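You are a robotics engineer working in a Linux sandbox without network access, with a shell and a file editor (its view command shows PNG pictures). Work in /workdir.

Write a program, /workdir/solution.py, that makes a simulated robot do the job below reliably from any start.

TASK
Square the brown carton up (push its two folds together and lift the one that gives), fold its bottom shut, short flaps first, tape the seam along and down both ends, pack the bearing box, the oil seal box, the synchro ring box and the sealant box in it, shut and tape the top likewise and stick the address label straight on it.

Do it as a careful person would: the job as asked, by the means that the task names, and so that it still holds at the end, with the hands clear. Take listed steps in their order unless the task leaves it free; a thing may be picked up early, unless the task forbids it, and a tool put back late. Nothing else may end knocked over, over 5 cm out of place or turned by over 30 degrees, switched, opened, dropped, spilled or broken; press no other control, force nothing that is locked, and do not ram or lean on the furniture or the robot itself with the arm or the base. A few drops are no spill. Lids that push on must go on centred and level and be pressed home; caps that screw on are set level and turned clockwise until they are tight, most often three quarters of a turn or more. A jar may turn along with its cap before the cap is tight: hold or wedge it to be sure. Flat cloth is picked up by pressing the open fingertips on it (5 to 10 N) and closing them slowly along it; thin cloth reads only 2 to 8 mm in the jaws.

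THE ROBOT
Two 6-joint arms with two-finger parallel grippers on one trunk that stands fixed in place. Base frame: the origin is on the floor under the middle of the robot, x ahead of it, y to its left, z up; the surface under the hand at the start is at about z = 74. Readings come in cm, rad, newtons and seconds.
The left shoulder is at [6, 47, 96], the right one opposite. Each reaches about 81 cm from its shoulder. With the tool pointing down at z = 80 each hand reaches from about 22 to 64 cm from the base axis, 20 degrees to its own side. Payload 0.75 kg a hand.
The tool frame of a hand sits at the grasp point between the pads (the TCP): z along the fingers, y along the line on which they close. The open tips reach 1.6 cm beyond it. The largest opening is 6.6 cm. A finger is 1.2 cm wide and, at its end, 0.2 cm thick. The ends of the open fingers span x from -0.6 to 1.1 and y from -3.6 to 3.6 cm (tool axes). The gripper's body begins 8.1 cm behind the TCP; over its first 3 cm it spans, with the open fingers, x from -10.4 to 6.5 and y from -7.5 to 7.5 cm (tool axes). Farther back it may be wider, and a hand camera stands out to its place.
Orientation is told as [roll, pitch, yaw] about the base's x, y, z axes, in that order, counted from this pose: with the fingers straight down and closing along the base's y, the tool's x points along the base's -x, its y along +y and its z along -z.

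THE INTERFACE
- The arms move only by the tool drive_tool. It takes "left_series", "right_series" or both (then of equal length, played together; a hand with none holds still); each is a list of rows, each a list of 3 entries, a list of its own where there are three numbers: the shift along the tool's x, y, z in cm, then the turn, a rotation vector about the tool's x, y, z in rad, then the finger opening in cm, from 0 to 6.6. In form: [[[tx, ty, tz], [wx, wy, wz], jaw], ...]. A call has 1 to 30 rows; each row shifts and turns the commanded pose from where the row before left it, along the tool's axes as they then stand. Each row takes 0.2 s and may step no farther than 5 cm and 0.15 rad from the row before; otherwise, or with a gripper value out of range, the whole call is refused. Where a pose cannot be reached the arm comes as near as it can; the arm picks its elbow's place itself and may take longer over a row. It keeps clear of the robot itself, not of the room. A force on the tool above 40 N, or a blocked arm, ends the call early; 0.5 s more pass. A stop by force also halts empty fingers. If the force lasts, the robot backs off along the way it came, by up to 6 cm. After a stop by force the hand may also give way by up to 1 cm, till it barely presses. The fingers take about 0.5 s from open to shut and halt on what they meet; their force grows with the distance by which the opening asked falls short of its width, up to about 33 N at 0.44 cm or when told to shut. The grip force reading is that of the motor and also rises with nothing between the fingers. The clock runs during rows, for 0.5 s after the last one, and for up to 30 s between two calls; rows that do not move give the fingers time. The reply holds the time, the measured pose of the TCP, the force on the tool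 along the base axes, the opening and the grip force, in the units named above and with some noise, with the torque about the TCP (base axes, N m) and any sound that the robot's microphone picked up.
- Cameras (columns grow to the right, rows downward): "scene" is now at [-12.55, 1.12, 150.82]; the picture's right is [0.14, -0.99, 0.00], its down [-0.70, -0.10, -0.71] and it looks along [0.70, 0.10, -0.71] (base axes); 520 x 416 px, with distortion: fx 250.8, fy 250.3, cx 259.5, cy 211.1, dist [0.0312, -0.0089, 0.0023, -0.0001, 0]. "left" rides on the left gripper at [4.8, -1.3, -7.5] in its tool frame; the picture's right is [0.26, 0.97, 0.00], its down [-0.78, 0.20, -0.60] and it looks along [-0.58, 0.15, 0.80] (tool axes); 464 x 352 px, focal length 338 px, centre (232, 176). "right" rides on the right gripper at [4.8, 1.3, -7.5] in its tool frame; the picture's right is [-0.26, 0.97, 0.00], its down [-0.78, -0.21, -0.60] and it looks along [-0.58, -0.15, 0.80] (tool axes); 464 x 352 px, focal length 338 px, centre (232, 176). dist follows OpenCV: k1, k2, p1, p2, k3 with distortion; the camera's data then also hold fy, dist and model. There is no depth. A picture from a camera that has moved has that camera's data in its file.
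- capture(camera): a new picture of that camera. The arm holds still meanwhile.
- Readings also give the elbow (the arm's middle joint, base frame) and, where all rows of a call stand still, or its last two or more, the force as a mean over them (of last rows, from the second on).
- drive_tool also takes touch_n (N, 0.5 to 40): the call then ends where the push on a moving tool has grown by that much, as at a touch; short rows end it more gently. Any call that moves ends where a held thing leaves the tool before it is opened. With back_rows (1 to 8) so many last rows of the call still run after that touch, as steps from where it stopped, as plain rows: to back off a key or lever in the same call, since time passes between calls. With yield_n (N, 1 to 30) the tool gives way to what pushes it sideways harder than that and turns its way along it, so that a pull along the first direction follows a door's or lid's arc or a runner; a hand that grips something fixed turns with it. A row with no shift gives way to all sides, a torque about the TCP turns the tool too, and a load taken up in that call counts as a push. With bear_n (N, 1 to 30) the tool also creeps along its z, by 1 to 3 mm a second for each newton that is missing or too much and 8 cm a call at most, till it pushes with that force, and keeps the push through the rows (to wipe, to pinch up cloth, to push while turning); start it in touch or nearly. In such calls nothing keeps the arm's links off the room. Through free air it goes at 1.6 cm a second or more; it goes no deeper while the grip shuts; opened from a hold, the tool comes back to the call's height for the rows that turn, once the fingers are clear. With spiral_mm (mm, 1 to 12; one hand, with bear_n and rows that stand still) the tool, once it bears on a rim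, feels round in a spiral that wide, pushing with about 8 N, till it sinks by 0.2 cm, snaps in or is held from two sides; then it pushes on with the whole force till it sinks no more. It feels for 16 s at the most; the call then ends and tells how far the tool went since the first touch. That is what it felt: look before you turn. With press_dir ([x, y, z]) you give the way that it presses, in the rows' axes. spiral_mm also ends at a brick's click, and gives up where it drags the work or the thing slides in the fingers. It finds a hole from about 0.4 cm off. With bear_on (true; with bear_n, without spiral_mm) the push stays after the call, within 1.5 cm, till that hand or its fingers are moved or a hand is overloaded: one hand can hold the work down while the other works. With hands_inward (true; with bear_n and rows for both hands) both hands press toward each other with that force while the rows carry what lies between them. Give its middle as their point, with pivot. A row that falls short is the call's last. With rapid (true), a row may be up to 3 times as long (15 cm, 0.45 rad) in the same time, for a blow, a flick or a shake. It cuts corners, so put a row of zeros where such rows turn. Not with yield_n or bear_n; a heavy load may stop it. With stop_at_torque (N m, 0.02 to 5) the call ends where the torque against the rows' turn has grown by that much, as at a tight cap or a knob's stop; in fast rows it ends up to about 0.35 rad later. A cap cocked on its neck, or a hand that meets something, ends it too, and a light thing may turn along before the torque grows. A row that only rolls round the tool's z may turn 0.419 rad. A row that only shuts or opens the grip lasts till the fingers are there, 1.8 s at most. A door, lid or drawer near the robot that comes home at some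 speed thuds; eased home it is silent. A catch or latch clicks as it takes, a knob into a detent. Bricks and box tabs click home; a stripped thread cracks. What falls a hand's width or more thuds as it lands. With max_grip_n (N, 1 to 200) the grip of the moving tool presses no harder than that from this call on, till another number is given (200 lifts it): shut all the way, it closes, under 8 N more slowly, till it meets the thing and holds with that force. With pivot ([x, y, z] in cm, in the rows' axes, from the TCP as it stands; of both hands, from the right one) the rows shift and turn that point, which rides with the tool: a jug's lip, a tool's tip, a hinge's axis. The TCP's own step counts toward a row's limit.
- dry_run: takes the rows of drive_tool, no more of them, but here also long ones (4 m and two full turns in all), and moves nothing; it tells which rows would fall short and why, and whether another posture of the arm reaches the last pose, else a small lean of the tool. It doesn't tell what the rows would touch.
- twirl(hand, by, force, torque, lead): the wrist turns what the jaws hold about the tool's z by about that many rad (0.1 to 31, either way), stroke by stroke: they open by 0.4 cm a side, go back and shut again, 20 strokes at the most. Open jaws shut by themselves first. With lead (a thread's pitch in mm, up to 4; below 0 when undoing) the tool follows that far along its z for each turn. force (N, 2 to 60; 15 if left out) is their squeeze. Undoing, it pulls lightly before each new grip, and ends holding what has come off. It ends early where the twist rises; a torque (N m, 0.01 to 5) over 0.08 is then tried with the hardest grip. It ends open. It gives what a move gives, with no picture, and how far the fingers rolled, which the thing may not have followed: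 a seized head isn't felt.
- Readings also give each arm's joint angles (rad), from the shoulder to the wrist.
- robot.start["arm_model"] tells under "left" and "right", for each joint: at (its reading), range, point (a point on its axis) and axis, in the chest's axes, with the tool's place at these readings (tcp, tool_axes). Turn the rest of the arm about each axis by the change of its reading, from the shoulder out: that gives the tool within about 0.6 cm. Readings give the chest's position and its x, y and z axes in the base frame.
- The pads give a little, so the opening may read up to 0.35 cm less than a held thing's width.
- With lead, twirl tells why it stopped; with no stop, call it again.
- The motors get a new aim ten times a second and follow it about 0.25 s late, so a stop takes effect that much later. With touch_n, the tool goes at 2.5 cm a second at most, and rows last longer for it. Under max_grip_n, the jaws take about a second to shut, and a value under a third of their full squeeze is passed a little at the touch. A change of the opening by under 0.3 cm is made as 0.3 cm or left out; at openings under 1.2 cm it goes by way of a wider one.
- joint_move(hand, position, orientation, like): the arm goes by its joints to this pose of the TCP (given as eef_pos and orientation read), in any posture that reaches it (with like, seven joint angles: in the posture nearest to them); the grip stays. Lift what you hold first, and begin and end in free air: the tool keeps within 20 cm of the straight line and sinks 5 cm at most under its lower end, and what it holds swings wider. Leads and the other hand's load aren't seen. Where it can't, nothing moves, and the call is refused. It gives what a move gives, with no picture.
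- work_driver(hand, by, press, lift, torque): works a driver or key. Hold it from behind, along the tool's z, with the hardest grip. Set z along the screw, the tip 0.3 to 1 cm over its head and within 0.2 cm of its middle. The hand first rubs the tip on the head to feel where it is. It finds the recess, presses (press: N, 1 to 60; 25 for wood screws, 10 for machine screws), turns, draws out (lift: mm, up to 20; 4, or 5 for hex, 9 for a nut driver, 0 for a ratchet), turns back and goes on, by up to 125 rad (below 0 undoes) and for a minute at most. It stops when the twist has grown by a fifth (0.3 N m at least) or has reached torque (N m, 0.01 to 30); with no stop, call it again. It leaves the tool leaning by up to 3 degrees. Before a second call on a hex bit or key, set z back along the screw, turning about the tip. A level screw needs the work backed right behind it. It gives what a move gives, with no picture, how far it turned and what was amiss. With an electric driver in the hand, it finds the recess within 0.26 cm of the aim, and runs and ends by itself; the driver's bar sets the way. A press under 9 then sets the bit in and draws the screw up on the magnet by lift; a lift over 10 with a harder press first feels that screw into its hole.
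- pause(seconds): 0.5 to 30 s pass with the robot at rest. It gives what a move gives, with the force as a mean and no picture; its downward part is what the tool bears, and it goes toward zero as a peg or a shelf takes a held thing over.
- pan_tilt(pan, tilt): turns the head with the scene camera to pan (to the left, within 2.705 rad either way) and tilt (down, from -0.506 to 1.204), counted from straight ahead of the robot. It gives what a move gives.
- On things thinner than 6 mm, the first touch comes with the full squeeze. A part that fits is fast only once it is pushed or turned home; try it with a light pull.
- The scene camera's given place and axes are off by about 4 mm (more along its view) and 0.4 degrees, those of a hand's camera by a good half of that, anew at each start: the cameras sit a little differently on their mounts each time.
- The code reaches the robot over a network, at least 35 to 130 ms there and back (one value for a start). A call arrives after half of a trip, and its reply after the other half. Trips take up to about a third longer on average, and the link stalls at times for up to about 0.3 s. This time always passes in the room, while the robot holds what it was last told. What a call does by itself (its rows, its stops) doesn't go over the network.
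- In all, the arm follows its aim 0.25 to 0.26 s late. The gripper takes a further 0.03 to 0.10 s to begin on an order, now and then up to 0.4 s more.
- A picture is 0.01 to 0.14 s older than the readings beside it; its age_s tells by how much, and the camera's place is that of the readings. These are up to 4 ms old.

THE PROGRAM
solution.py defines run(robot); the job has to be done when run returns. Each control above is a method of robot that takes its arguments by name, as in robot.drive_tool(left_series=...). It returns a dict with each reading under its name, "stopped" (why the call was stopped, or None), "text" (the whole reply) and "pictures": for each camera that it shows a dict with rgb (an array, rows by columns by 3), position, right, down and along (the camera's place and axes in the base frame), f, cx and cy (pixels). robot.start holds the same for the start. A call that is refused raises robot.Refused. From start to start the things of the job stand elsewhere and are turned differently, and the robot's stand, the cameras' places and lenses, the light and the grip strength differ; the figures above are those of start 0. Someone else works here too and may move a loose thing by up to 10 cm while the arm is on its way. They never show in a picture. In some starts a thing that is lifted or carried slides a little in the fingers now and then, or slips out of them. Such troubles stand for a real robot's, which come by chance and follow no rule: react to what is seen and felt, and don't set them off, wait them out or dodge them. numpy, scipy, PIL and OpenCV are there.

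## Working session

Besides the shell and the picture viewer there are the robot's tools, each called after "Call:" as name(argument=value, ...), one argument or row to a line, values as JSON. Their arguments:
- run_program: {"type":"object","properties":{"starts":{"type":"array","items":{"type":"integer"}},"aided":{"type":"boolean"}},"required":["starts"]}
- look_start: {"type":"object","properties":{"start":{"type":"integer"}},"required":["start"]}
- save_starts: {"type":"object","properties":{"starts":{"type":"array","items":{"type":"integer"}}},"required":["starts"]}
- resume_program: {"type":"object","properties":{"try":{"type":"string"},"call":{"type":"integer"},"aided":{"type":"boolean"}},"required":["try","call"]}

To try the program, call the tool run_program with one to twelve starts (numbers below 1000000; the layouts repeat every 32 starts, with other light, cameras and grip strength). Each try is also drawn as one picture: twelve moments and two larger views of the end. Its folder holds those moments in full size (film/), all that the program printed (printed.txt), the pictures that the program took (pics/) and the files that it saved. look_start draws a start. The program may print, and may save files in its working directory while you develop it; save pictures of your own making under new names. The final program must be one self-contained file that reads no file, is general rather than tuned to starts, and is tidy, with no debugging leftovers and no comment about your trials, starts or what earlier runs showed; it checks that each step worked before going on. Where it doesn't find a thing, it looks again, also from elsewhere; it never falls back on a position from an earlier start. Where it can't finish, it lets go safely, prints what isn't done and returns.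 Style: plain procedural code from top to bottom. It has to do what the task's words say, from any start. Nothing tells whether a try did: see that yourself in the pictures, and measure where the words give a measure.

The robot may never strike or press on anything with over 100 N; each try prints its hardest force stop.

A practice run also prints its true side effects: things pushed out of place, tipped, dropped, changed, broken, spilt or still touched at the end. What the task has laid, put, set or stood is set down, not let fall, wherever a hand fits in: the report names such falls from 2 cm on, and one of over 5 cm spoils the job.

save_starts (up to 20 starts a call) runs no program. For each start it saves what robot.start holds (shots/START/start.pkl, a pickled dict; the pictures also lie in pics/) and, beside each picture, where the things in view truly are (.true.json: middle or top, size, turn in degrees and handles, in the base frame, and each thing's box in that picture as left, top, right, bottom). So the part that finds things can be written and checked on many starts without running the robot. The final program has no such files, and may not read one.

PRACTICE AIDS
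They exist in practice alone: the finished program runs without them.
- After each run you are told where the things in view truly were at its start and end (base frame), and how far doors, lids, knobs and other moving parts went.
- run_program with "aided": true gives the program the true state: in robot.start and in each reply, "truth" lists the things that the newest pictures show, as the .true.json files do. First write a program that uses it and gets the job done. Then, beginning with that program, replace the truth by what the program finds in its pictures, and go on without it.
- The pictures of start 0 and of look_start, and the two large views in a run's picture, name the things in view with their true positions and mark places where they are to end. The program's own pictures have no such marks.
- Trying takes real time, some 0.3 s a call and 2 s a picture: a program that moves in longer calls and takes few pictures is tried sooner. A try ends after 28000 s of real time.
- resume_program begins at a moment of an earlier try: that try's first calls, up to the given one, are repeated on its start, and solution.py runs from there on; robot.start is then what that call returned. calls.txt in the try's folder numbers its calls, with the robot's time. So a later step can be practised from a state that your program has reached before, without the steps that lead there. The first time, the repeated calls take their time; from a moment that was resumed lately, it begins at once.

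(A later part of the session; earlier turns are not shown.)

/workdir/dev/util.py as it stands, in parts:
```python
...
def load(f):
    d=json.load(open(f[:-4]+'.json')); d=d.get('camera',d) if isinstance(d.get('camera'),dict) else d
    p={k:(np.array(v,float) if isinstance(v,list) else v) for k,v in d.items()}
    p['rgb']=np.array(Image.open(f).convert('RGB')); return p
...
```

View /workdir/pics/a.png

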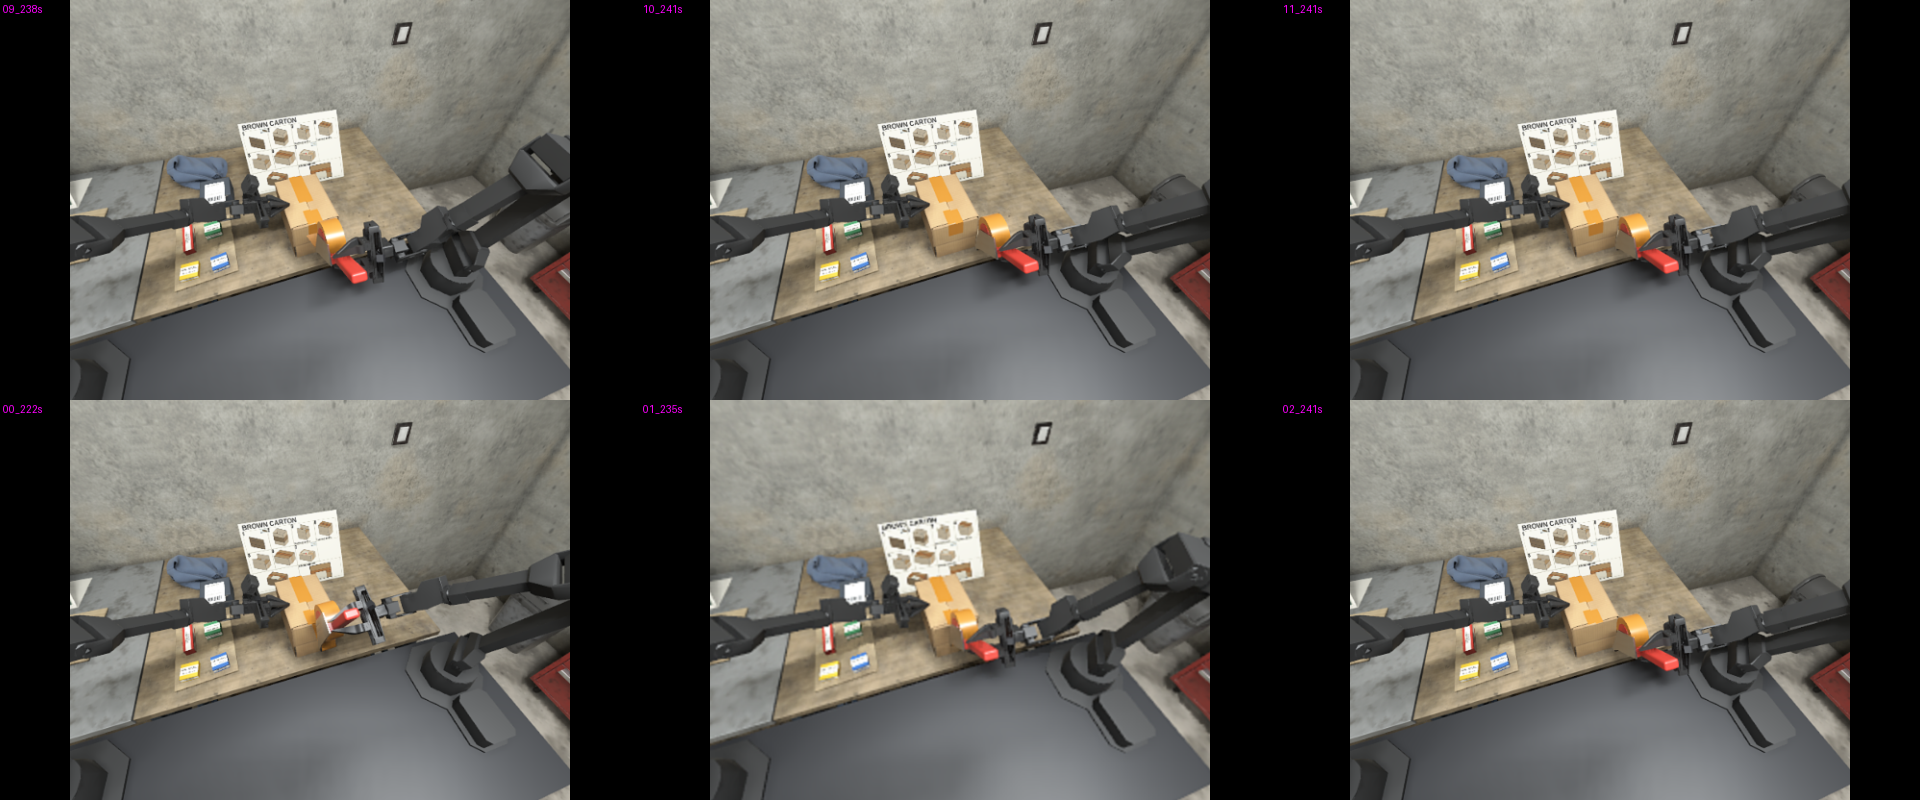

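```bash
cd /workdir; cat dev/core.py
```

```text
import numpy as np
import cv2
from scipy.spatial.transform import Rotation as Rot

TABLE = 74.0
UP = np.array([0.0, 0.0, 1.0])
TIP = 1.6
DOWN_POSE = np.diag([-1.0, 1.0, -1.0])
HANDS = ('left', 'right')
SHOULDER = {'left': np.array([6.0, 47.0, 96.0]), 'right': np.array([6.0, -47.0, 96.0])}
UPPER, FORE, HAND, ELBOW_KINK = 30.59, 30.0, 20.0, 0.196

state = {}


def vec(*a):
    return np.array(a, float)


def unit(v):
    return np.asarray(v, float) / np.linalg.norm(v)


def turn(axis, angle):
    return Rot.from_rotvec(unit(axis) * angle).as_matrix()


def rotvec(R):
    return Rot.from_matrix(R).as_rotvec()


def heading(a):
    return vec(np.cos(a), np.sin(a), 0.0)


def wrap(a, period=2 * np.pi):
    return (a + period / 2) % period - period / 2


def frame(z, y):
    z = unit(z)
    y = unit(y - z * (np.asarray(y) @ z))
    return np.stack([np.cross(y, z), y, z], 1)


def joints_for(hand, p, R, flip=False):
    w = np.asarray(p) - HAND * R[:, 2] - SHOULDER[hand]
    d = np.linalg.norm(w)
    c = (d * d - UPPER ** 2 - FORE ** 2) / (2 * UPPER * FORE)
    bend = np.arccos(np.clip(c, -1, 1))
    a1 = np.arctan2(w[1], w[0])
    lean = np.arctan2(np.hypot(w[0], w[1]), w[2]) - np.arctan2(FORE * np.sin(bend), UPPER + FORE * np.cos(bend))
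    F = turn(UP, a1) @ turn([0, 1, 0], lean + bend)
    M = F.T @ R
    q6 = np.arccos(np.clip(M[2, 2], -1, 1))
    q5, q7 = np.arctan2(M[1, 2], M[0, 2]), np.arctan2(M[2, 1], -M[2, 0])
    if flip:
        q5, q6, q7 = wrap(q5 + np.pi), -q6, wrap(q7 + np.pi)
    return vec(a1, lean - ELBOW_KINK, bend + ELBOW_KINK, q5, q6, q7, d)


def slack(hand, p, R, flip=False):
    q = joints_for(hand, p, R, flip)
    return min((59.6 - q[6]) / 10, 1.2 - q[1], 3.0 - abs(q[3]), 2.15 - q[4], q[4] + 1.8, 3.0 - abs(q[5]))


def note(reply):
    state['reply'] = reply
    return reply


def measured(hand):
    r = state['reply']
    return np.array(r[hand + '_eef_pos'], float), Rot.from_euler('xyz', r[hand + '_orientation']).as_matrix() @ DOWN_POSE


def force(hand):
    r = state['reply']
    return np.array(r.get(hand + '_mean force', r[hand + '_contact_force']), float)


def gap(hand):
    return state['reply'][hand + '_finger_gap']


def begin(robot):
    state['robot'] = robot
    note(robot.start)
    state['aim'] = {h: measured(h) for h in HANDS}
    state['jaw'] = {h: gap(h) for h in HANDS}


def drive(poses, **options):
    count = max(len(v) for v in poses.values())
    reply = None
    for first in range(0, count, 30):
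        series = {}
        for h, path in poses.items():
            p, R = state['aim'][h]
            rows = []
            for i in range(first, min(count, first + 30)):
                p1, R1, jaw = path[min(i, len(path) - 1)]
                jaw = state['jaw'][h] if jaw is None else float(np.clip(jaw, 0, 6.6))
                rows.append([(R.T @ (p1 - p)).tolist(), rotvec(R.T @ R1).tolist(), jaw])
                p, R, state['jaw'][h] = p1, R1, jaw
            series[h + '_series'] = rows
            state['aim'][h] = (p, R)
        reply = note(state['robot'].drive_tool(**series, **options))
        if 'out of reach' in reply['text']:
            print('OUT OF REACH', [l for l in reply['text'].split('\n') if 'out of reach' in l])
        if reply['stopped']:
            state['aim'] = {h: measured(h) for h in HANDS}
            break
    return reply['stopped']


def line(a, b, n):
    w = rotvec(a[1].T @ b[1])
    return [(a[0] + (b[0] - a[0]) * k / n, a[1] @ Rot.from_rotvec(w * k / n).as_matrix(), b[2]) for k in range(1, n + 1)]


def move(speed=15.0, spin=0.65, **args):
    goals = {h: args.pop(h) for h in HANDS if h in args}
    goals = {h: [g] if isinstance(g, tuple) else g for h, g in goals.items()}
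    last = {h: state['aim'][h] for h in goals}
    poses = {h: [] for h in goals}
    for i in range(max(len(g) for g in goals.values())):
        to = {}
        for h, g in goals.items():
            g = g[min(i, len(g) - 1)]
            to[h] = (last[h][0] if g[0] is None else np.asarray(g[0], float),
                     last[h][1] if len(g) < 2 or g[1] is None else g[1], g[2] if len(g) > 2 else None)
        n = max(max(np.linalg.norm(to[h][0] - last[h][0]) / (0.2 * speed),
                    np.linalg.norm(rotvec(last[h][1].T @ to[h][1])) / (0.2 * spin)) for h in goals)
        for h in goals:
            poses[h] += line(last[h], to[h], max(1, int(np.ceil(n - 1e-6))))
        last = to
    return drive(poses, **args)


def jaws(hand, opening, rows=3, **options):
    return drive({hand: [state['aim'][hand] + (opening,)] * rows}, **options)


def tip_pose(point, R):
    return np.asarray(point, float) - TIP * R[:, 2], R


def tip(hand):
    p, R = measured(hand)
    return p + TIP * R[:, 2]


def look(camera):
    reply = state['robot'].capture(camera=camera)
    state['seen'] = reply
    return reply['pictures'][camera]

def pose_for(hand, q):
    lean = q[1] + ELBOW_KINK
    S = turn(UP, q[0])
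    F = S @ turn([0, 1, 0], q[1] + q[2])
    R = F @ turn(UP, q[3]) @ turn([0, 1, 0], q[4]) @ turn(UP, q[5])
    return SHOULDER[hand] + UPPER * S @ vec(np.sin(lean), 0, np.cos(lean)) + FORE * F[:, 2] + HAND * R[:, 2], R


def joints(hand):
    q = np.array(state['reply'][hand + '_joint angles'])
    sign = -1 if hand == 'left' else 1
    return vec(sign * q[0], q[1], q[3], sign * q[4], q[5], sign * q[6])


def swing(hand, p, R, flip=False):
    q = joints_for(hand, p, R, flip)
    sign = -1 if hand == 'left' else 1
    note(state['robot'].joint_move(hand=hand, position=np.asarray(p, float).tolist(),
                                   orientation=Rot.from_matrix(R @ DOWN_POSE).as_euler('xyz').tolist(),
                                   like=[sign * q[0], q[1], 0.0, q[2], sign * q[3], q[4], sign * q[5]]))
    state['aim'][hand] = (np.asarray(p, float), R)
    return state['reply']['stopped']
```

```bash
cd /workdir; cat dev/dbg.py dev/x1.py dev/mk.sh; ls runs | tail -5; ls runs/052_start15
```

```text
np.set_printoptions(precision=2, suppress=True, linewidth=190)
import pickle, copy, glob, os
DBG = {'n': 0, 'log': {}, 'calls': []}
class Proxy:
    def __init__(s, r): s.r = r; s.start = r.start; s.Refused = r.Refused
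    def __getattr__(s, name):
        f = getattr(s.r, name)
        def g(**k):
            if name == 'capture': mark()
            out = f(**k); DBG['n'] += 1
            if name == 'capture': mark()
            DBG['calls'].append((DBG['n'], name, copy.deepcopy(state.get('aim')), {a: b for a, b in k.items() if 'series' not in a}, {a: b for a, b in out.items() if a != 'pictures'}))
            return out
        return g
def snap(force=False):
    pass
def mark(tag=''):
    DBG['log'][DBG['n']] = copy.deepcopy({k: v for k, v in state.items() if k not in ('robot', 'seen')})
    if tag: print('MARK', tag, 'call', DBG['n'])
def rep(tag, *hands):
    r = state['reply']; mark()
    for h in hands or HANDS:
        p, R = measured(h); a, Ra = state['aim'][h]
        print('#%d %s %s tip' % (DBG['n'], tag, h[0]), tip(h).round(1), 'err', (p - a).round(1), np.degrees(rotvec(R @ Ra.T)).round(0), 'F', force(h).round(0), 'gap', gap(h), 'q', np.array(r[h + '_joint angles'])[[3,4,5,6]].round(1), (r['stopped'] or '')[:100])
def truth(cam='scene'):
    look(cam)
    return {t['name'].replace('brown carton ', ''): t for t in state['seen'].get('truth', [])}
def show(tag='', cam='scene'):
    T = truth(cam); mark()
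    print('#%d' % DBG['n'], tag, 'TRUTH', ' '.join('%s=%.0f' % (k.replace(' bottom flap','B').replace(' top flap','T').replace(' wall','W'), t['now']) for k, t in sorted(T.items()) if 'now' in t and (abs(t['now']) > 0.5)), [(T[k].get('top', T[k].get('centre')), T[k].get('yaw'), T[k].get('tilt')) for k in ('inside', 'brown carton', 'red tape gun') if k in T])
    return T
def tilted(hand, az, tilt, roll=0.0):
    z = -UP * np.cos(tilt) + heading(az) * np.sin(tilt)
    return frame(z, heading(az + np.pi / 2)) @ turn(UP, roll)
def dev_begin(robot, frm=None, call=None, real=None):
    begin(Proxy(robot))
    if frm is not None:
        d = glob.glob('/workdir/runs/%03d_*' % frm)[0]
        log = pickle.load(open(d + '/log.pkl', 'rb'))['log']
        state.update(log[call]); DBG["n"] = real or call
        DBG['log'] = {k: v for k, v in log.items() if k <= call}
        if 'left_eef_pos' in robot.start: note(robot.start)
def dev_end():
    mark(); pickle.dump(DBG, open('log.pkl', 'wb'))
def run(robot):
    dev_begin(robot, *FROM)
    try: main(state["robot"])
    finally: dev_end()
FROM = ()
def settle(hand, p, R, rounds=2, tol=0.25):
    for _ in range(rounds):
        m, Rm = measured(hand)
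        if np.linalg.norm(m - p) < tol: break
        a, Ra = state['aim'][hand]
        move(**{hand: (a + (p - m), Ra)}, speed=5)
def touch(hand, d, dist, n=5):
    a, Ra = state['aim'][hand]
    s = move(**{hand: (a + unit(d) * dist, Ra)}, speed=2.5, touch_n=n)
    return s
def nudge(hand, d, speed=4, **k):
    a, Ra = state['aim'][hand]
    return move(**{hand: (a + np.asarray(d, float), Ra)}, speed=speed, **k)
def flat_carton(T):
    t = T['inside']; a = np.radians(t['yaw']); u = heading(a); v = heading(a + np.pi / 2)
    c = vec(t['top'][0], t['top'][1], 74) + 4.5 * v
    return a, u, v, c - 11 * u
def true_carton(T):
    """origin A (fold, mid wall, inner face), axes u (A->B), v (toward top), n (front->back), wall angle"""
    th = None
    for k in ('left wall', 'right wall'):
        if k in T: th = np.radians(T[k]['now'])
    if 'back wall' in T: th = np.radians(180 - T['back wall']['now'])
    if th is None: th = np.pi / 2
    X, Y, Z = np.eye(3); e = vec(np.cos(th), 0, np.sin(th)); ne = vec(-np.sin(th), 0, np.cos(th))
    mid = {'front': (11 * X - .175 * Z, -X, 5.05), 'right': (22 * X + 7.5 * e - .175 * ne, -e, 4.68), 'back': (11 * X + 15 * e + .175 * Z, X, 5.05), 'left': (7.5 * e + .175 * ne, e, 4.68)}
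    m, w = [], []
    for n, (c, ax, d) in mid.items():
        for end, sg in (('bottom', -1), ('top', 1)):
            t = T.get('%s %s flap' % (n, end))
            if t: m += [c + sg * d * Y, c + sg * d * Y - sg * 6 * ax]; w += [vec(*t['pivot']), vec(*t['pivot']) + 6 * vec(*t['axis'])]
        t = T.get(n + ' wall')
        if t: m += [c, c - 6 * Y]; w += [vec(*t['centre']), vec(*t['centre']) + 6 * vec(*t['axis'])]
    m, w = np.array(m), np.array(w)
    R = Rot.align_vectors(w - w.mean(0), m - m.mean(0))[0].as_matrix()
    o = w.mean(0) - R @ m.mean(0)
    res = np.abs(m @ R.T + o - w).max()
    if res > 0.4: print('carton fit', res)
    return o, R, th
def flat_carton(T):
    o, R, th = true_carton(T)
    a = np.arctan2(R[1, 0], R[0, 0])
    return a, heading(a), heading(a + np.pi / 2), vec(o[0], o[1], 74)
def true_gun(T):
    t = T['red tape gun']; G = turn(UP, np.radians(t['yaw']))
    return vec(*t['centre']) + G @ vec(14.15, -5.05, 0), G
def gun_tool(p, G): return (p + G @ state['grip'][0], G @ state['grip'][1])
def gun_in_hand(T):
    t = T['red tape gun']; p, R = measured('right')
    return (R.T @ (vec(*t['centre']) - p)).round(1), (R.T @ (vec(*t['handles'][0]) - p)).round(1), t['tilt']
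def gun_R(t, psi):
    X = -np.cos(psi) * UP + np.sin(psi) * t; Y = -np.sin(psi) * UP - np.cos(psi) * t
    return np.stack([X, Y, np.cross(X, Y)], 1)
def roller():
    p, R = measured('right'); G = R @ state['grip'][1].T
    return p - G @ state['grip'][0]
def take_gun(T):
    p, G = true_gun(T); g = gun_tool(p, G)
    move(right=[(g[0] + 14 * UP, g[1], 5.0), (g[0] + 5 * UP, g[1])]); settle('right', g[0] + 5 * UP, g[1])
    nudge('right', -5.2 * UP); rep('at handle', 'right'); look('right')
    jaws('right', 0, 5); rep('grip', 'right')
    return p, G
def true_grip(T):
    c, h, _ = gun_in_hand(T); Y = vec(0, 1, 0)
    X = unit((c - h) * vec(1, 0, 1)); G = np.stack([X, Y, np.cross(X, Y)], 1)
    o = c + G @ vec(14.15, -5.05, 0)
    state['grip'] = (G.T @ -o, G.T); print('grip', state['grip'][0], 'tau', np.degrees(np.arcsin(X[2])).round())
def true_roller(T):
    t = T['red tape gun']; p, R = measured('right'); Gm = R @ state['grip'][1].T
    d = vec(*t['centre']) - vec(*t['handles'][0])
    G = Rot.align_vectors([d, Gm[:, 1]], [vec(9.3, 1.75, 0), vec(0, 1, 0)], weights=[1, 10])[0].as_matrix()
    return (vec(*t['centre']) + G @ vec(14.15, -5.05, 0)).round(1)
def clamp_pose(hand, c, u, d, cone, half):
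    s = 1 if hand == 'left' else -1
    z = s * u * np.cos(cone) - d * np.sin(cone)
    x = -unit(d - z * (d @ z))
    return tip_pose(c - s * half * u, np.stack([x, np.cross(z, x), z], 1))
def true_box(T):
    o, R, th = true_carton(T)
    c = o + R @ vec(11 + 7.5 * np.cos(th), 0, 7.5 * np.sin(th))
    print('box c', c.round(1), 'u', R[:, 0].round(2), 'v', R[:, 1].round(2), 'th', np.degrees(th).round())
    return c, R, th
def brief(tag=''):
    T = truth(); mark(); o, R, th = true_carton(T); c = o + R @ vec(11 + 7.5 * np.cos(th), 0, 7.5 * np.sin(th))
    print('#%d' % DBG['n'], tag, 'c', c.round(1), 'yaw %.0f' % np.degrees(np.arctan2(R[1, 0], R[0, 0])), 'v', R[:, 1].round(2), 'th %.0f' % np.degrees(th), ' '.join('%s=%.0f' % (k.replace(' bottom flap','B').replace(' top flap','T'), t['now']) for k, t in sorted(T.items()) if 'flap' in k and abs(t['now']) > 1.5), [k for k in T if 'tape' in k and 'gun' not in k] or '')
    return T, c, R
def flapP(c, f):
    n=np.cross(UP,f); az=np.arctan2(f[1],f[0]); top=c+5.05*UP
    RR=tilted('right',az+np.pi/2,1.1); RL=tilted('left',az-np.pi/2,1.1)
    def P(s,al,pre,x,lead=2.2,r=7.5):
        Rr=RL if s>0 else RR
        al=np.radians(al); e=top+x*f+s*n*(7.5-r*np.sin(al)+.35*np.cos(al))+UP*(r*np.cos(al)+.35*np.sin(al)-pre)
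        return tip_pose(e+lead*(Rr[:,2]-.3*Rr[:,0])-.6*Rr[:,0],Rr)
    return P
def nominal_grip(tau=19):
    X=vec(-np.cos(np.radians(tau)),0,np.sin(np.radians(tau))); Y=vec(0,1,0); G=np.stack([X,Y,np.cross(X,Y)],1)
    state['grip']=(vec(-18.7,3.25,-0.65),G.T)
def gun_st(tag, top):
    rep(tag,'right'); T,c,R=brief(); r=state['reply']
    print('   roller',roller()-top, true_roller(T)-top if 'red tape gun' in T else '', gun_in_hand(T) if 'red tape gun' in T else '', r['right_moment'], [l for l in r['text'].split('\n') if 'sound' in l], [k for k in T if 'tape' in k and 'gun' not in k])
def servo(hand, poses, gain=0.8, limit=5.0, speed=4, log=None):
    """follow poses, feeding the measured miss back"""
    off = state.setdefault('off', {}).setdefault(hand, [np.zeros(3), np.zeros(3)])
    for p, R in poses:
        s = move(**{hand: (p + off[0], Rot.from_rotvec(off[1]).as_matrix() @ R)}, speed=speed, spin=0.4)
        m, Rm = measured(hand)
        off[0] = np.clip(off[0] + gain * (p - m), -limit, limit); off[1] = np.clip(off[1] + gain * rotvec(R @ Rm.T), -.15, .15)
        if log: log(p - m, off)
        if s: return s
def tape_st(tag):
    c,f=state['box']; top=c+5.4*UP; n=np.cross(UP,f)
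    T=truth(); r=state['reply']; B=np.stack([f,n,UP]); o,R,th=true_carton(T); cc=o+R@vec(11,0,7.5)
    print('#%d'%DBG['n'],tag,'nom',(B@(roller()-top)).round(1),'true',(B@(true_roller(T)-top)).round(1) if 'red tape gun' in T else '','off',state['off']['right'][0].round(1),'F',force('right').round(),'gap',gap('right'),'box',(cc-c).round(1),[round(T[k]['now']) for k in ('front bottom flap','back bottom flap') if k in T],[l for l in r['text'].split('\n') if 'sound' in l] or '',(r['stopped'] or '')[:40]); mark()
    return T
def th(tag):
    T=truth(); o,R,t=true_carton(T); w=[T[k]['now'] for k in ('left wall','right wall') if k in T]
    print('#%d'%DBG['n'],tag,'th',w[:1],{k[:5]:T[k]['now'] for k in T if 'bottom flap' in k and abs(T[k]['now'])>.9},'A',o.round(1),'pitch %.0f roll %.0f yaw %.0f'%(np.degrees(np.arcsin(R[2,0])),np.degrees(np.arcsin(R[2,1])),np.degrees(np.arctan2(R[1,0],R[0,0]))),'L',tip('left').round(1),force('left').round(),'R',tip('right').round(1),force('right').round(),gap('right'),(state['reply']['stopped'] or '')[:30]); mark()
    return T,np.degrees(t)
#!/bin/bash
# mk.sh parts... < body   -> solution.py
cd /workdir; { for f in "$@"; do cat dev/$f.py; done; cat; } > solution.py; python3 -m py_compile solution.py && rm -rf __pycache__
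054_start15
055_start15
056_start15
057_start15
058_start15
calls.txt
film
film.png
log.pkl
pics
printed.txt
solution.py
```

```bash
cd /workdir; for r in 047 048 051 052 057 056; do echo "=== $r"; sed -n '/^FROM *= *(.\+)/,$p' runs/${r}_start15/solution.py; done; cat runs/052_start15/printed.txt
```

```text
=== 047
FROM=(45,122)
def main(robot):
    T,c,R=brief('held'); f=-R[:,0]; state['box']=(c,f); state['off']={}
    nominal_grip(0); state['grip']=(vec(-18.4,3.3,-0.7),state['grip'][1])
    p,G=true_gun({'red tape gun':{'centre':(44.9,-40.4,76.9),'yaw':0}}); g=gun_tool(p,G)
    swing('right',g[0]+16*UP,g[1]); jaws('right',5)
    servo('right',[(g[0]+z*UP,g[1]) for z in (5,4,1.5,0)],speed=8); rep('at','right')
    jaws('right',0,5)
    robot.pan_tilt(pan=-0.3,tilt=0.85)
    P=p-2.9*UP
    def piv(a,up=0):
        a=np.radians(a); H=G@turn([0,1,0],a)@turn([1,0,0],a)
        return gun_tool(P+(1.3*np.sqrt(1-H[2,2]**2)+up)*UP+2.9*H[:,2],H)
    for a in (12,24,36,48,60):
        servo('right',[piv(a)],speed=8); T=truth(); print(a,gun_in_hand(T) if 'red tape gun' in T else '',state['off']['right'][0],joints('right'))
    t=-f; top=c+5.4*UP; G1=gun_R(t,np.radians(-10))
    move(right=[piv(68,4),gun_tool(vec(54,-36,92),G1),gun_tool(top+14*f+5*UP,G1)],speed=10)
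    T=truth(); true_grip(T); tape_st('hover'); mark('hover')
=== 048
FROM=(47,144)
def main(robot):
    c,f=state['box']; t=-f; top=c+5.4*UP; n=np.cross(UP,f)
    S=lambda s,z,psi=-10: gun_tool(top+s*f+z*UP,gun_R(t,np.radians(psi))); st=tape_st
    servo('right',[S(14.5,z) for z in (2,-2,-4,-5,-5)]); st('beside')
    servo('right',[S(s,-5) for s in (13.2,12,11.2)]); st('wall')
    servo('right',[S(11.2,z) for z in (-4,-3,-2,-1,0)]); st('up')
    servo('right',[S(11.2,.7),S(10.5,1.1,-12),S(9.5,1.1,-14),S(8.5,.9,-16)]); st('over')
    servo('right',[S(7.5,.8,-18),S(6,.7,-20),S(4.5,.6,-22),S(3,.6,-22),S(1.5,.6,-22)]); st('top')
    a,Ra=state['aim']['left']; R2=tilted('left',np.arctan2(-n[1],-n[0]),1.2)
    move(left=[(a+6*UP,Ra),(a+7*UP+7.5*n,R2)],speed=6); st('left off')
    move(left=[(a+7.5*n,R2)],speed=6); st('left on'); rep('','left')
    servo('right',[S(s,.4,p) for s,p in ((0,-26),(-2,-30),(-4,-34),(-6,-38),(-8,-42),(-10,-46),(-11,-48))]); st('top')
    servo('right',[S(s,z,-50) for s,z in ((-12,.3),(-12.5,-.5),(-12,-1.5),(-11.6,-2.5))]); st('edge')
    servo('right',[S(s,z,-50) for s,z in ((-11.4,-3.5),(-11.4,-4.5),(-11.4,-5.5))]); st('down')
    mark('down')
=== 051
FROM=(48,175)
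def main(robot):
    c,f=state['box']; t=-f; top=c+5.4*UP; n=np.cross(UP,f)
    S=lambda s,z,psi=-10,y=0: gun_tool(top+s*f+z*UP+y*n,gun_R(t,np.radians(psi))); st=tape_st
    servo('right',[S(1,3,-15),S(-3,3.5),S(-7,3.5)]); st('air')
    servo('right',[S(-7,2),S(-7,1),S(-7,.5),S(-7.5,.4),S(-8,.4)]); st('land')
    servo('right',[S(-9,2.5),S(-13,2.5),S(-17,2.5),S(-17,2.5,-10,-3)]); st('beyond')
    servo('right',[S(-17,1,-15,-3),S(-17,0,-20,-3)]); st('z0')
    servo('right',[S(-17,-1.5,-25,-3)]); st('z-1.5')
    servo('right',[S(-17,-3,-25,-3)]); st('z-3')
    servo('right',[S(-17,-5,-25,-3)]); st('z-5')
    servo('right',[S(-17,-7,-25,-3)]); st('z-7')
=== 052
FROM=(51,201)
def main(robot):
    c,f=state['box']; t=-f; top=c+5.4*UP; n=np.cross(UP,f)
    S=lambda s,z,psi=-10,y=0: gun_tool(top+s*f+z*UP+y*n,gun_R(t,np.radians(psi))); st=tape_st
    servo('right',[S(-17,-5,-35,-1),S(-17,-4,-45,-1),S(-17,-3,-55,-1)]); st('lean')
    servo('right',[S(-15,-3,-55,-1),S(-14,-3,-55,-1)]); st('near')
    servo('right',[S(-13,-3,-55,-1)]); st('touch')
    servo('right',[S(-12.5,-3,-55,-1)]); st('touch')
    servo('right',[S(-12.5,-4,-55,-1),S(-12.5,-5,-55,-1)]); st('roll')
    servo('right',[S(-12.5,-6,-55,-1)]); st('roll')
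    servo('right',[S(-15,-6,-55,-1),S(-17,-6,-55,-1)]); st('off')
    servo('right',[S(-17,-6,-55,-5),S(-17,-6,-55,-8)]); st('side')
=== 057
FROM=(52,223)
def main(robot):
    c,f=state['box']; t=-f; top=c+5.4*UP; n=np.cross(UP,f)
    p,G=true_gun({'red tape gun':{'centre':(44.9,-40.4,76.9),'yaw':0}}); P=p-2.9*UP
    def piv(a,up=0):
        a=np.radians(a); H=G@turn([0,1,0],a)@turn([1,0,0],a)
        return gun_tool(P+(1.3*np.sqrt(1-H[2,2]**2)+up)*UP+2.9*H[:,2],H)
    a,Ra=state['aim']['left']
    move(right=[gun_tool(vec(27,-26,93),gun_R(t,-.6)),gun_tool(vec(42,-38,88),gun_R(t,-.3)),piv(48,5)],left=(a+10*UP,Ra),speed=10); rep('over','right')
    state['grip']=(vec(-18.4,3.3,-0.7),np.diag([-1.,1,-1])); state['off']={}
    servo('right',[piv(48,2),piv(48,.3),piv(36,.3),piv(24,.3),piv(12,.3),piv(0,.3)],speed=8); rep('down','right')
    jaws('right',5.5); nudge('right',14*UP,speed=10); 
    T,c,R=brief('gun down'); print(T.get('red tape gun')); mark('free')
    f=-R[:,0]; n=np.cross(UP,f); pitch=np.radians(28); q=c-3*UP
    def H(h,d,z,roll):
        s=1 if h=='left' else -1; zz=-s*n*np.cos(pitch)-UP*np.sin(pitch)
        return tip_pose(q+s*n*(7.85+d)+z*UP,frame(zz,np.cross(UP,zz))@turn(UP,s*roll))
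    for r in (-np.pi/2,0,np.pi/2): print(joints_for('left',*H('left',0,0,r)),joints_for('right',*H('right',0,0,r)))
    r0=-np.pi/2
    swing('left',*H('left',5,6,r0)); swing('right',*H('right',5,6,r0))
    move(left=[H('left',2,0,r0)+(0,),H('left',0,0,r0)],right=[H('right',2,0,r0)+(0,),H('right',0,0,r0)],speed=8); rep('at'); brief()
    move(left=H('left',-1.5,0,r0),right=H('right',-1.5,0,r0),speed=4); rep('sq'); brief()
    move(left=H('left',-1.5,8,r0),right=H('right',-1.5,8,r0),speed=6); rep('up'); brief()
    for k in (1,2,3,4):
        r=r0+k*np.pi/4; move(left=H('left',-1.5,8,r),right=H('right',-1.5,8,r)); brief('r%d'%k)
    rep('rolled')
=== 056
#205 lean nom [-17.1  -0.8  -2.6] true [-15.6  -0.6  -2.5] off [ 0.1 -0.1  0.5] F [1. 1. 1.] gap 2.16 box [ 0.3 -0.1  0. ] [90, 90]  
#208 near nom [-14.1  -1.2  -3.2] true [-12.7  -1.   -3.1] off [0.3 0.3 1.1] F [-5. -6. -1.] gap 2.16 box [ 0.3 -0.1  0. ] [90, 90]  
#210 touch nom [-13.7  -0.7  -3.3] true [-12.6  -0.8  -3.5] off [0.7 0.3 1.1] F [-8. -5. -3.] gap 2.16 box [ 0.3 -0.1  0. ] [90, 90]  
#212 touch nom [-13.2  -0.6  -3.4] true [-12.6  -1.   -4.1] off [1.  0.2 1.1] F [-8. -5. -3.] gap 2.23 box [ 0.3 -0.1  0. ] [90, 90]  
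#215 roll nom [-12.5  -0.8  -4.8] true [-12.4  -1.3  -6.3] off [ 0.9 -0.1  0.4] F [-4.  0.  3.] gap 2.3 box [ 0.3 -0.1  0. ] [90, 90]  
#217 roll nom [-12.5  -1.   -6.1] true [-12.5  -1.4  -7.5] off [ 0.8 -0.2  0.4] F [-3. -0.  4.] gap 2.3 box [ 0.3 -0.1  0. ] [90, 90]  
#220 off nom [-16.5  -1.1  -5.7] true [-16.4  -1.6  -7.2] off [ 0.  -0.1  0.7] F [  4.   7. -12.] gap 2.3 box [ 0.3 -0.1  0. ] [90, 90]  
#223 side nom [-17.   -7.8  -5.9] true [-17.2  -7.8  -7.5] off [ 0.1 -0.4  0.5] F [ 3.  7. -6.] gap 2.3 box [ 0.3 -0.1  0. ] [90, 90]  
```

```bash
cd /workdir; ls; ls start0 start0/pics pics 2>/dev/null | head -60; python3 - <<'E'
import json
d=json.load(open('/workdir/shots/15/pics/000_scene.true.json'))
for t in d['things']: print({k:v for k,v in t.items() if k!='box'})
E
```

```text
dev
pics
runs
shots
solution.py
start0
pics:
a.png

start0:
pics

start0/pics:
000_left.json
000_left.png
000_right.json
000_right.png
000_scene.json
000_scene.png
{'name': 'brown carton', 'centre': [42.5, -2.5, 74.2], 'size': [22.0, 10.1, 0.4], 'yaw': -90.0, 'tilt': 0, 'foot_top_z': [74.0, 74.3]}
{'name': 'bearing box', 'centre': [33.5, 17.7, 76.0], 'size': [5.2, 5.2, 2.2], 'yaw': -86.0, 'tilt': 0, 'foot_top_z': [74.9, 77.1]}
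{'name': 'brown carton inside', 'top': [38.0, -2.5, 81.8], 'size': [20.8, 13.8], 'yaw': -90.0}
{'name': 'oil seal box', 'centre': [33.8, 27.3, 75.9], 'size': [5.5, 5.5, 2.0], 'yaw': -95.0, 'tilt': 0, 'foot_top_z': [74.9, 76.9]}
{'name': 'synchro ring box', 'centre': [47.5, 17.7, 76.4], 'size': [5.6, 5.6, 3.0], 'yaw': -93.0, 'tilt': 0, 'foot_top_z': [74.9, 77.9]}
{'name': 'sealant box', 'centre': [47.0, 27.3, 76.3], 'size': [11.5, 3.4, 2.8], 'yaw': 2.0, 'tilt': 0, 'foot_top_z': [74.9, 77.7]}
{'name': 'address label', 'centre': [63.4, 18.0, 81.5], 'size': [7.6, 11.4, 0.0], 'yaw': -90.0, 'tilt': 0, 'foot_top_z': [81.4, 81.6]}
{'name': 'order board', 'centre': [42.0, 22.5, 74.4], 'size': [20.0, 26.0, 0.9], 'yaw': -90.0, 'tilt': 0, 'foot_top_z': [74.0, 74.9]}
{'name': 'brown carton left bottom flap', 'centre': [34.0, 1.0, 74.8], 'handles': [[31.0, -1.4, 74.9]], 'moves': 'turns', 'axis': [0.0, -1.0, 0.03], 'pivot': [37.8, 1.0, 74.8], 'now': 0.0, 'shut_open': [90.0, 0.0]}
{'name': 'brown carton front bottom flap', 'centre': [33.6, -2.5, 74.2], 'handles': [[30.6, 1.1, 74.2]], 'moves': 'turns', 'axis': [0.0, 1.0, 0.0], 'pivot': [37.4, -2.5, 74.2], 'now': 0.0, 'shut_open': [90.0, 0.0]}
{'name': 'brown carton back bottom flap', 'centre': [33.6, -17.5, 75.1], 'handles': [[30.6, -21.1, 75.1]], 'moves': 'turns', 'axis': [0.0, -1.0, 0.0], 'pivot': [37.4, -17.5, 75.1], 'now': 0.0, 'shut_open': [90.0, 0.0]}
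{'name': 'brown carton left wall', 'centre': [42.5, 1.0, 74.8], 'moves': 'turns', 'axis': [-1.0, 0.0, 0.0], 'pivot': [42.5, -6.5, 74.9], 'now': 2.0, 'shut_open': [90.0, 0.0]}
{'name': 'brown carton back wall', 'centre': [42.5, -17.5, 75.1], 'moves': 'turns', 'axis': [-1.0, 0.0, 0.0], 'pivot': [42.5, -28.5, 74.9], 'now': 178.0, 'shut_open': [90.0, 0.0]}
{'name': 'brown carton left top flap', 'centre': [51.0, 1.0, 74.8], 'handles': [[54.0, 1.0, 74.8]], 'moves': 'turns', 'axis': [0.0, 1.0, -0.03], 'pivot': [47.2, 1.0, 74.8], 'now': 0.0, 'shut_open': [90.0, 0.0]}
{'name': 'label feeder', 'centre': [66.0, 18.0, 77.7], 'size': [12.0, 11.8, 7.5], 'yaw': -90.0, 'tilt': 0, 'foot_top_z': [74.0, 81.5]}
{'name': 'brown carton front top flap', 'centre': [51.4, -2.5, 74.2], 'handles': [[54.4, -2.5, 74.2]], 'moves': 'turns', 'axis': [0.0, -1.0, 0.0], 'pivot': [47.6, -2.5, 74.2], 'now': 0.0, 'shut_open': [90.0, 0.0]}
```

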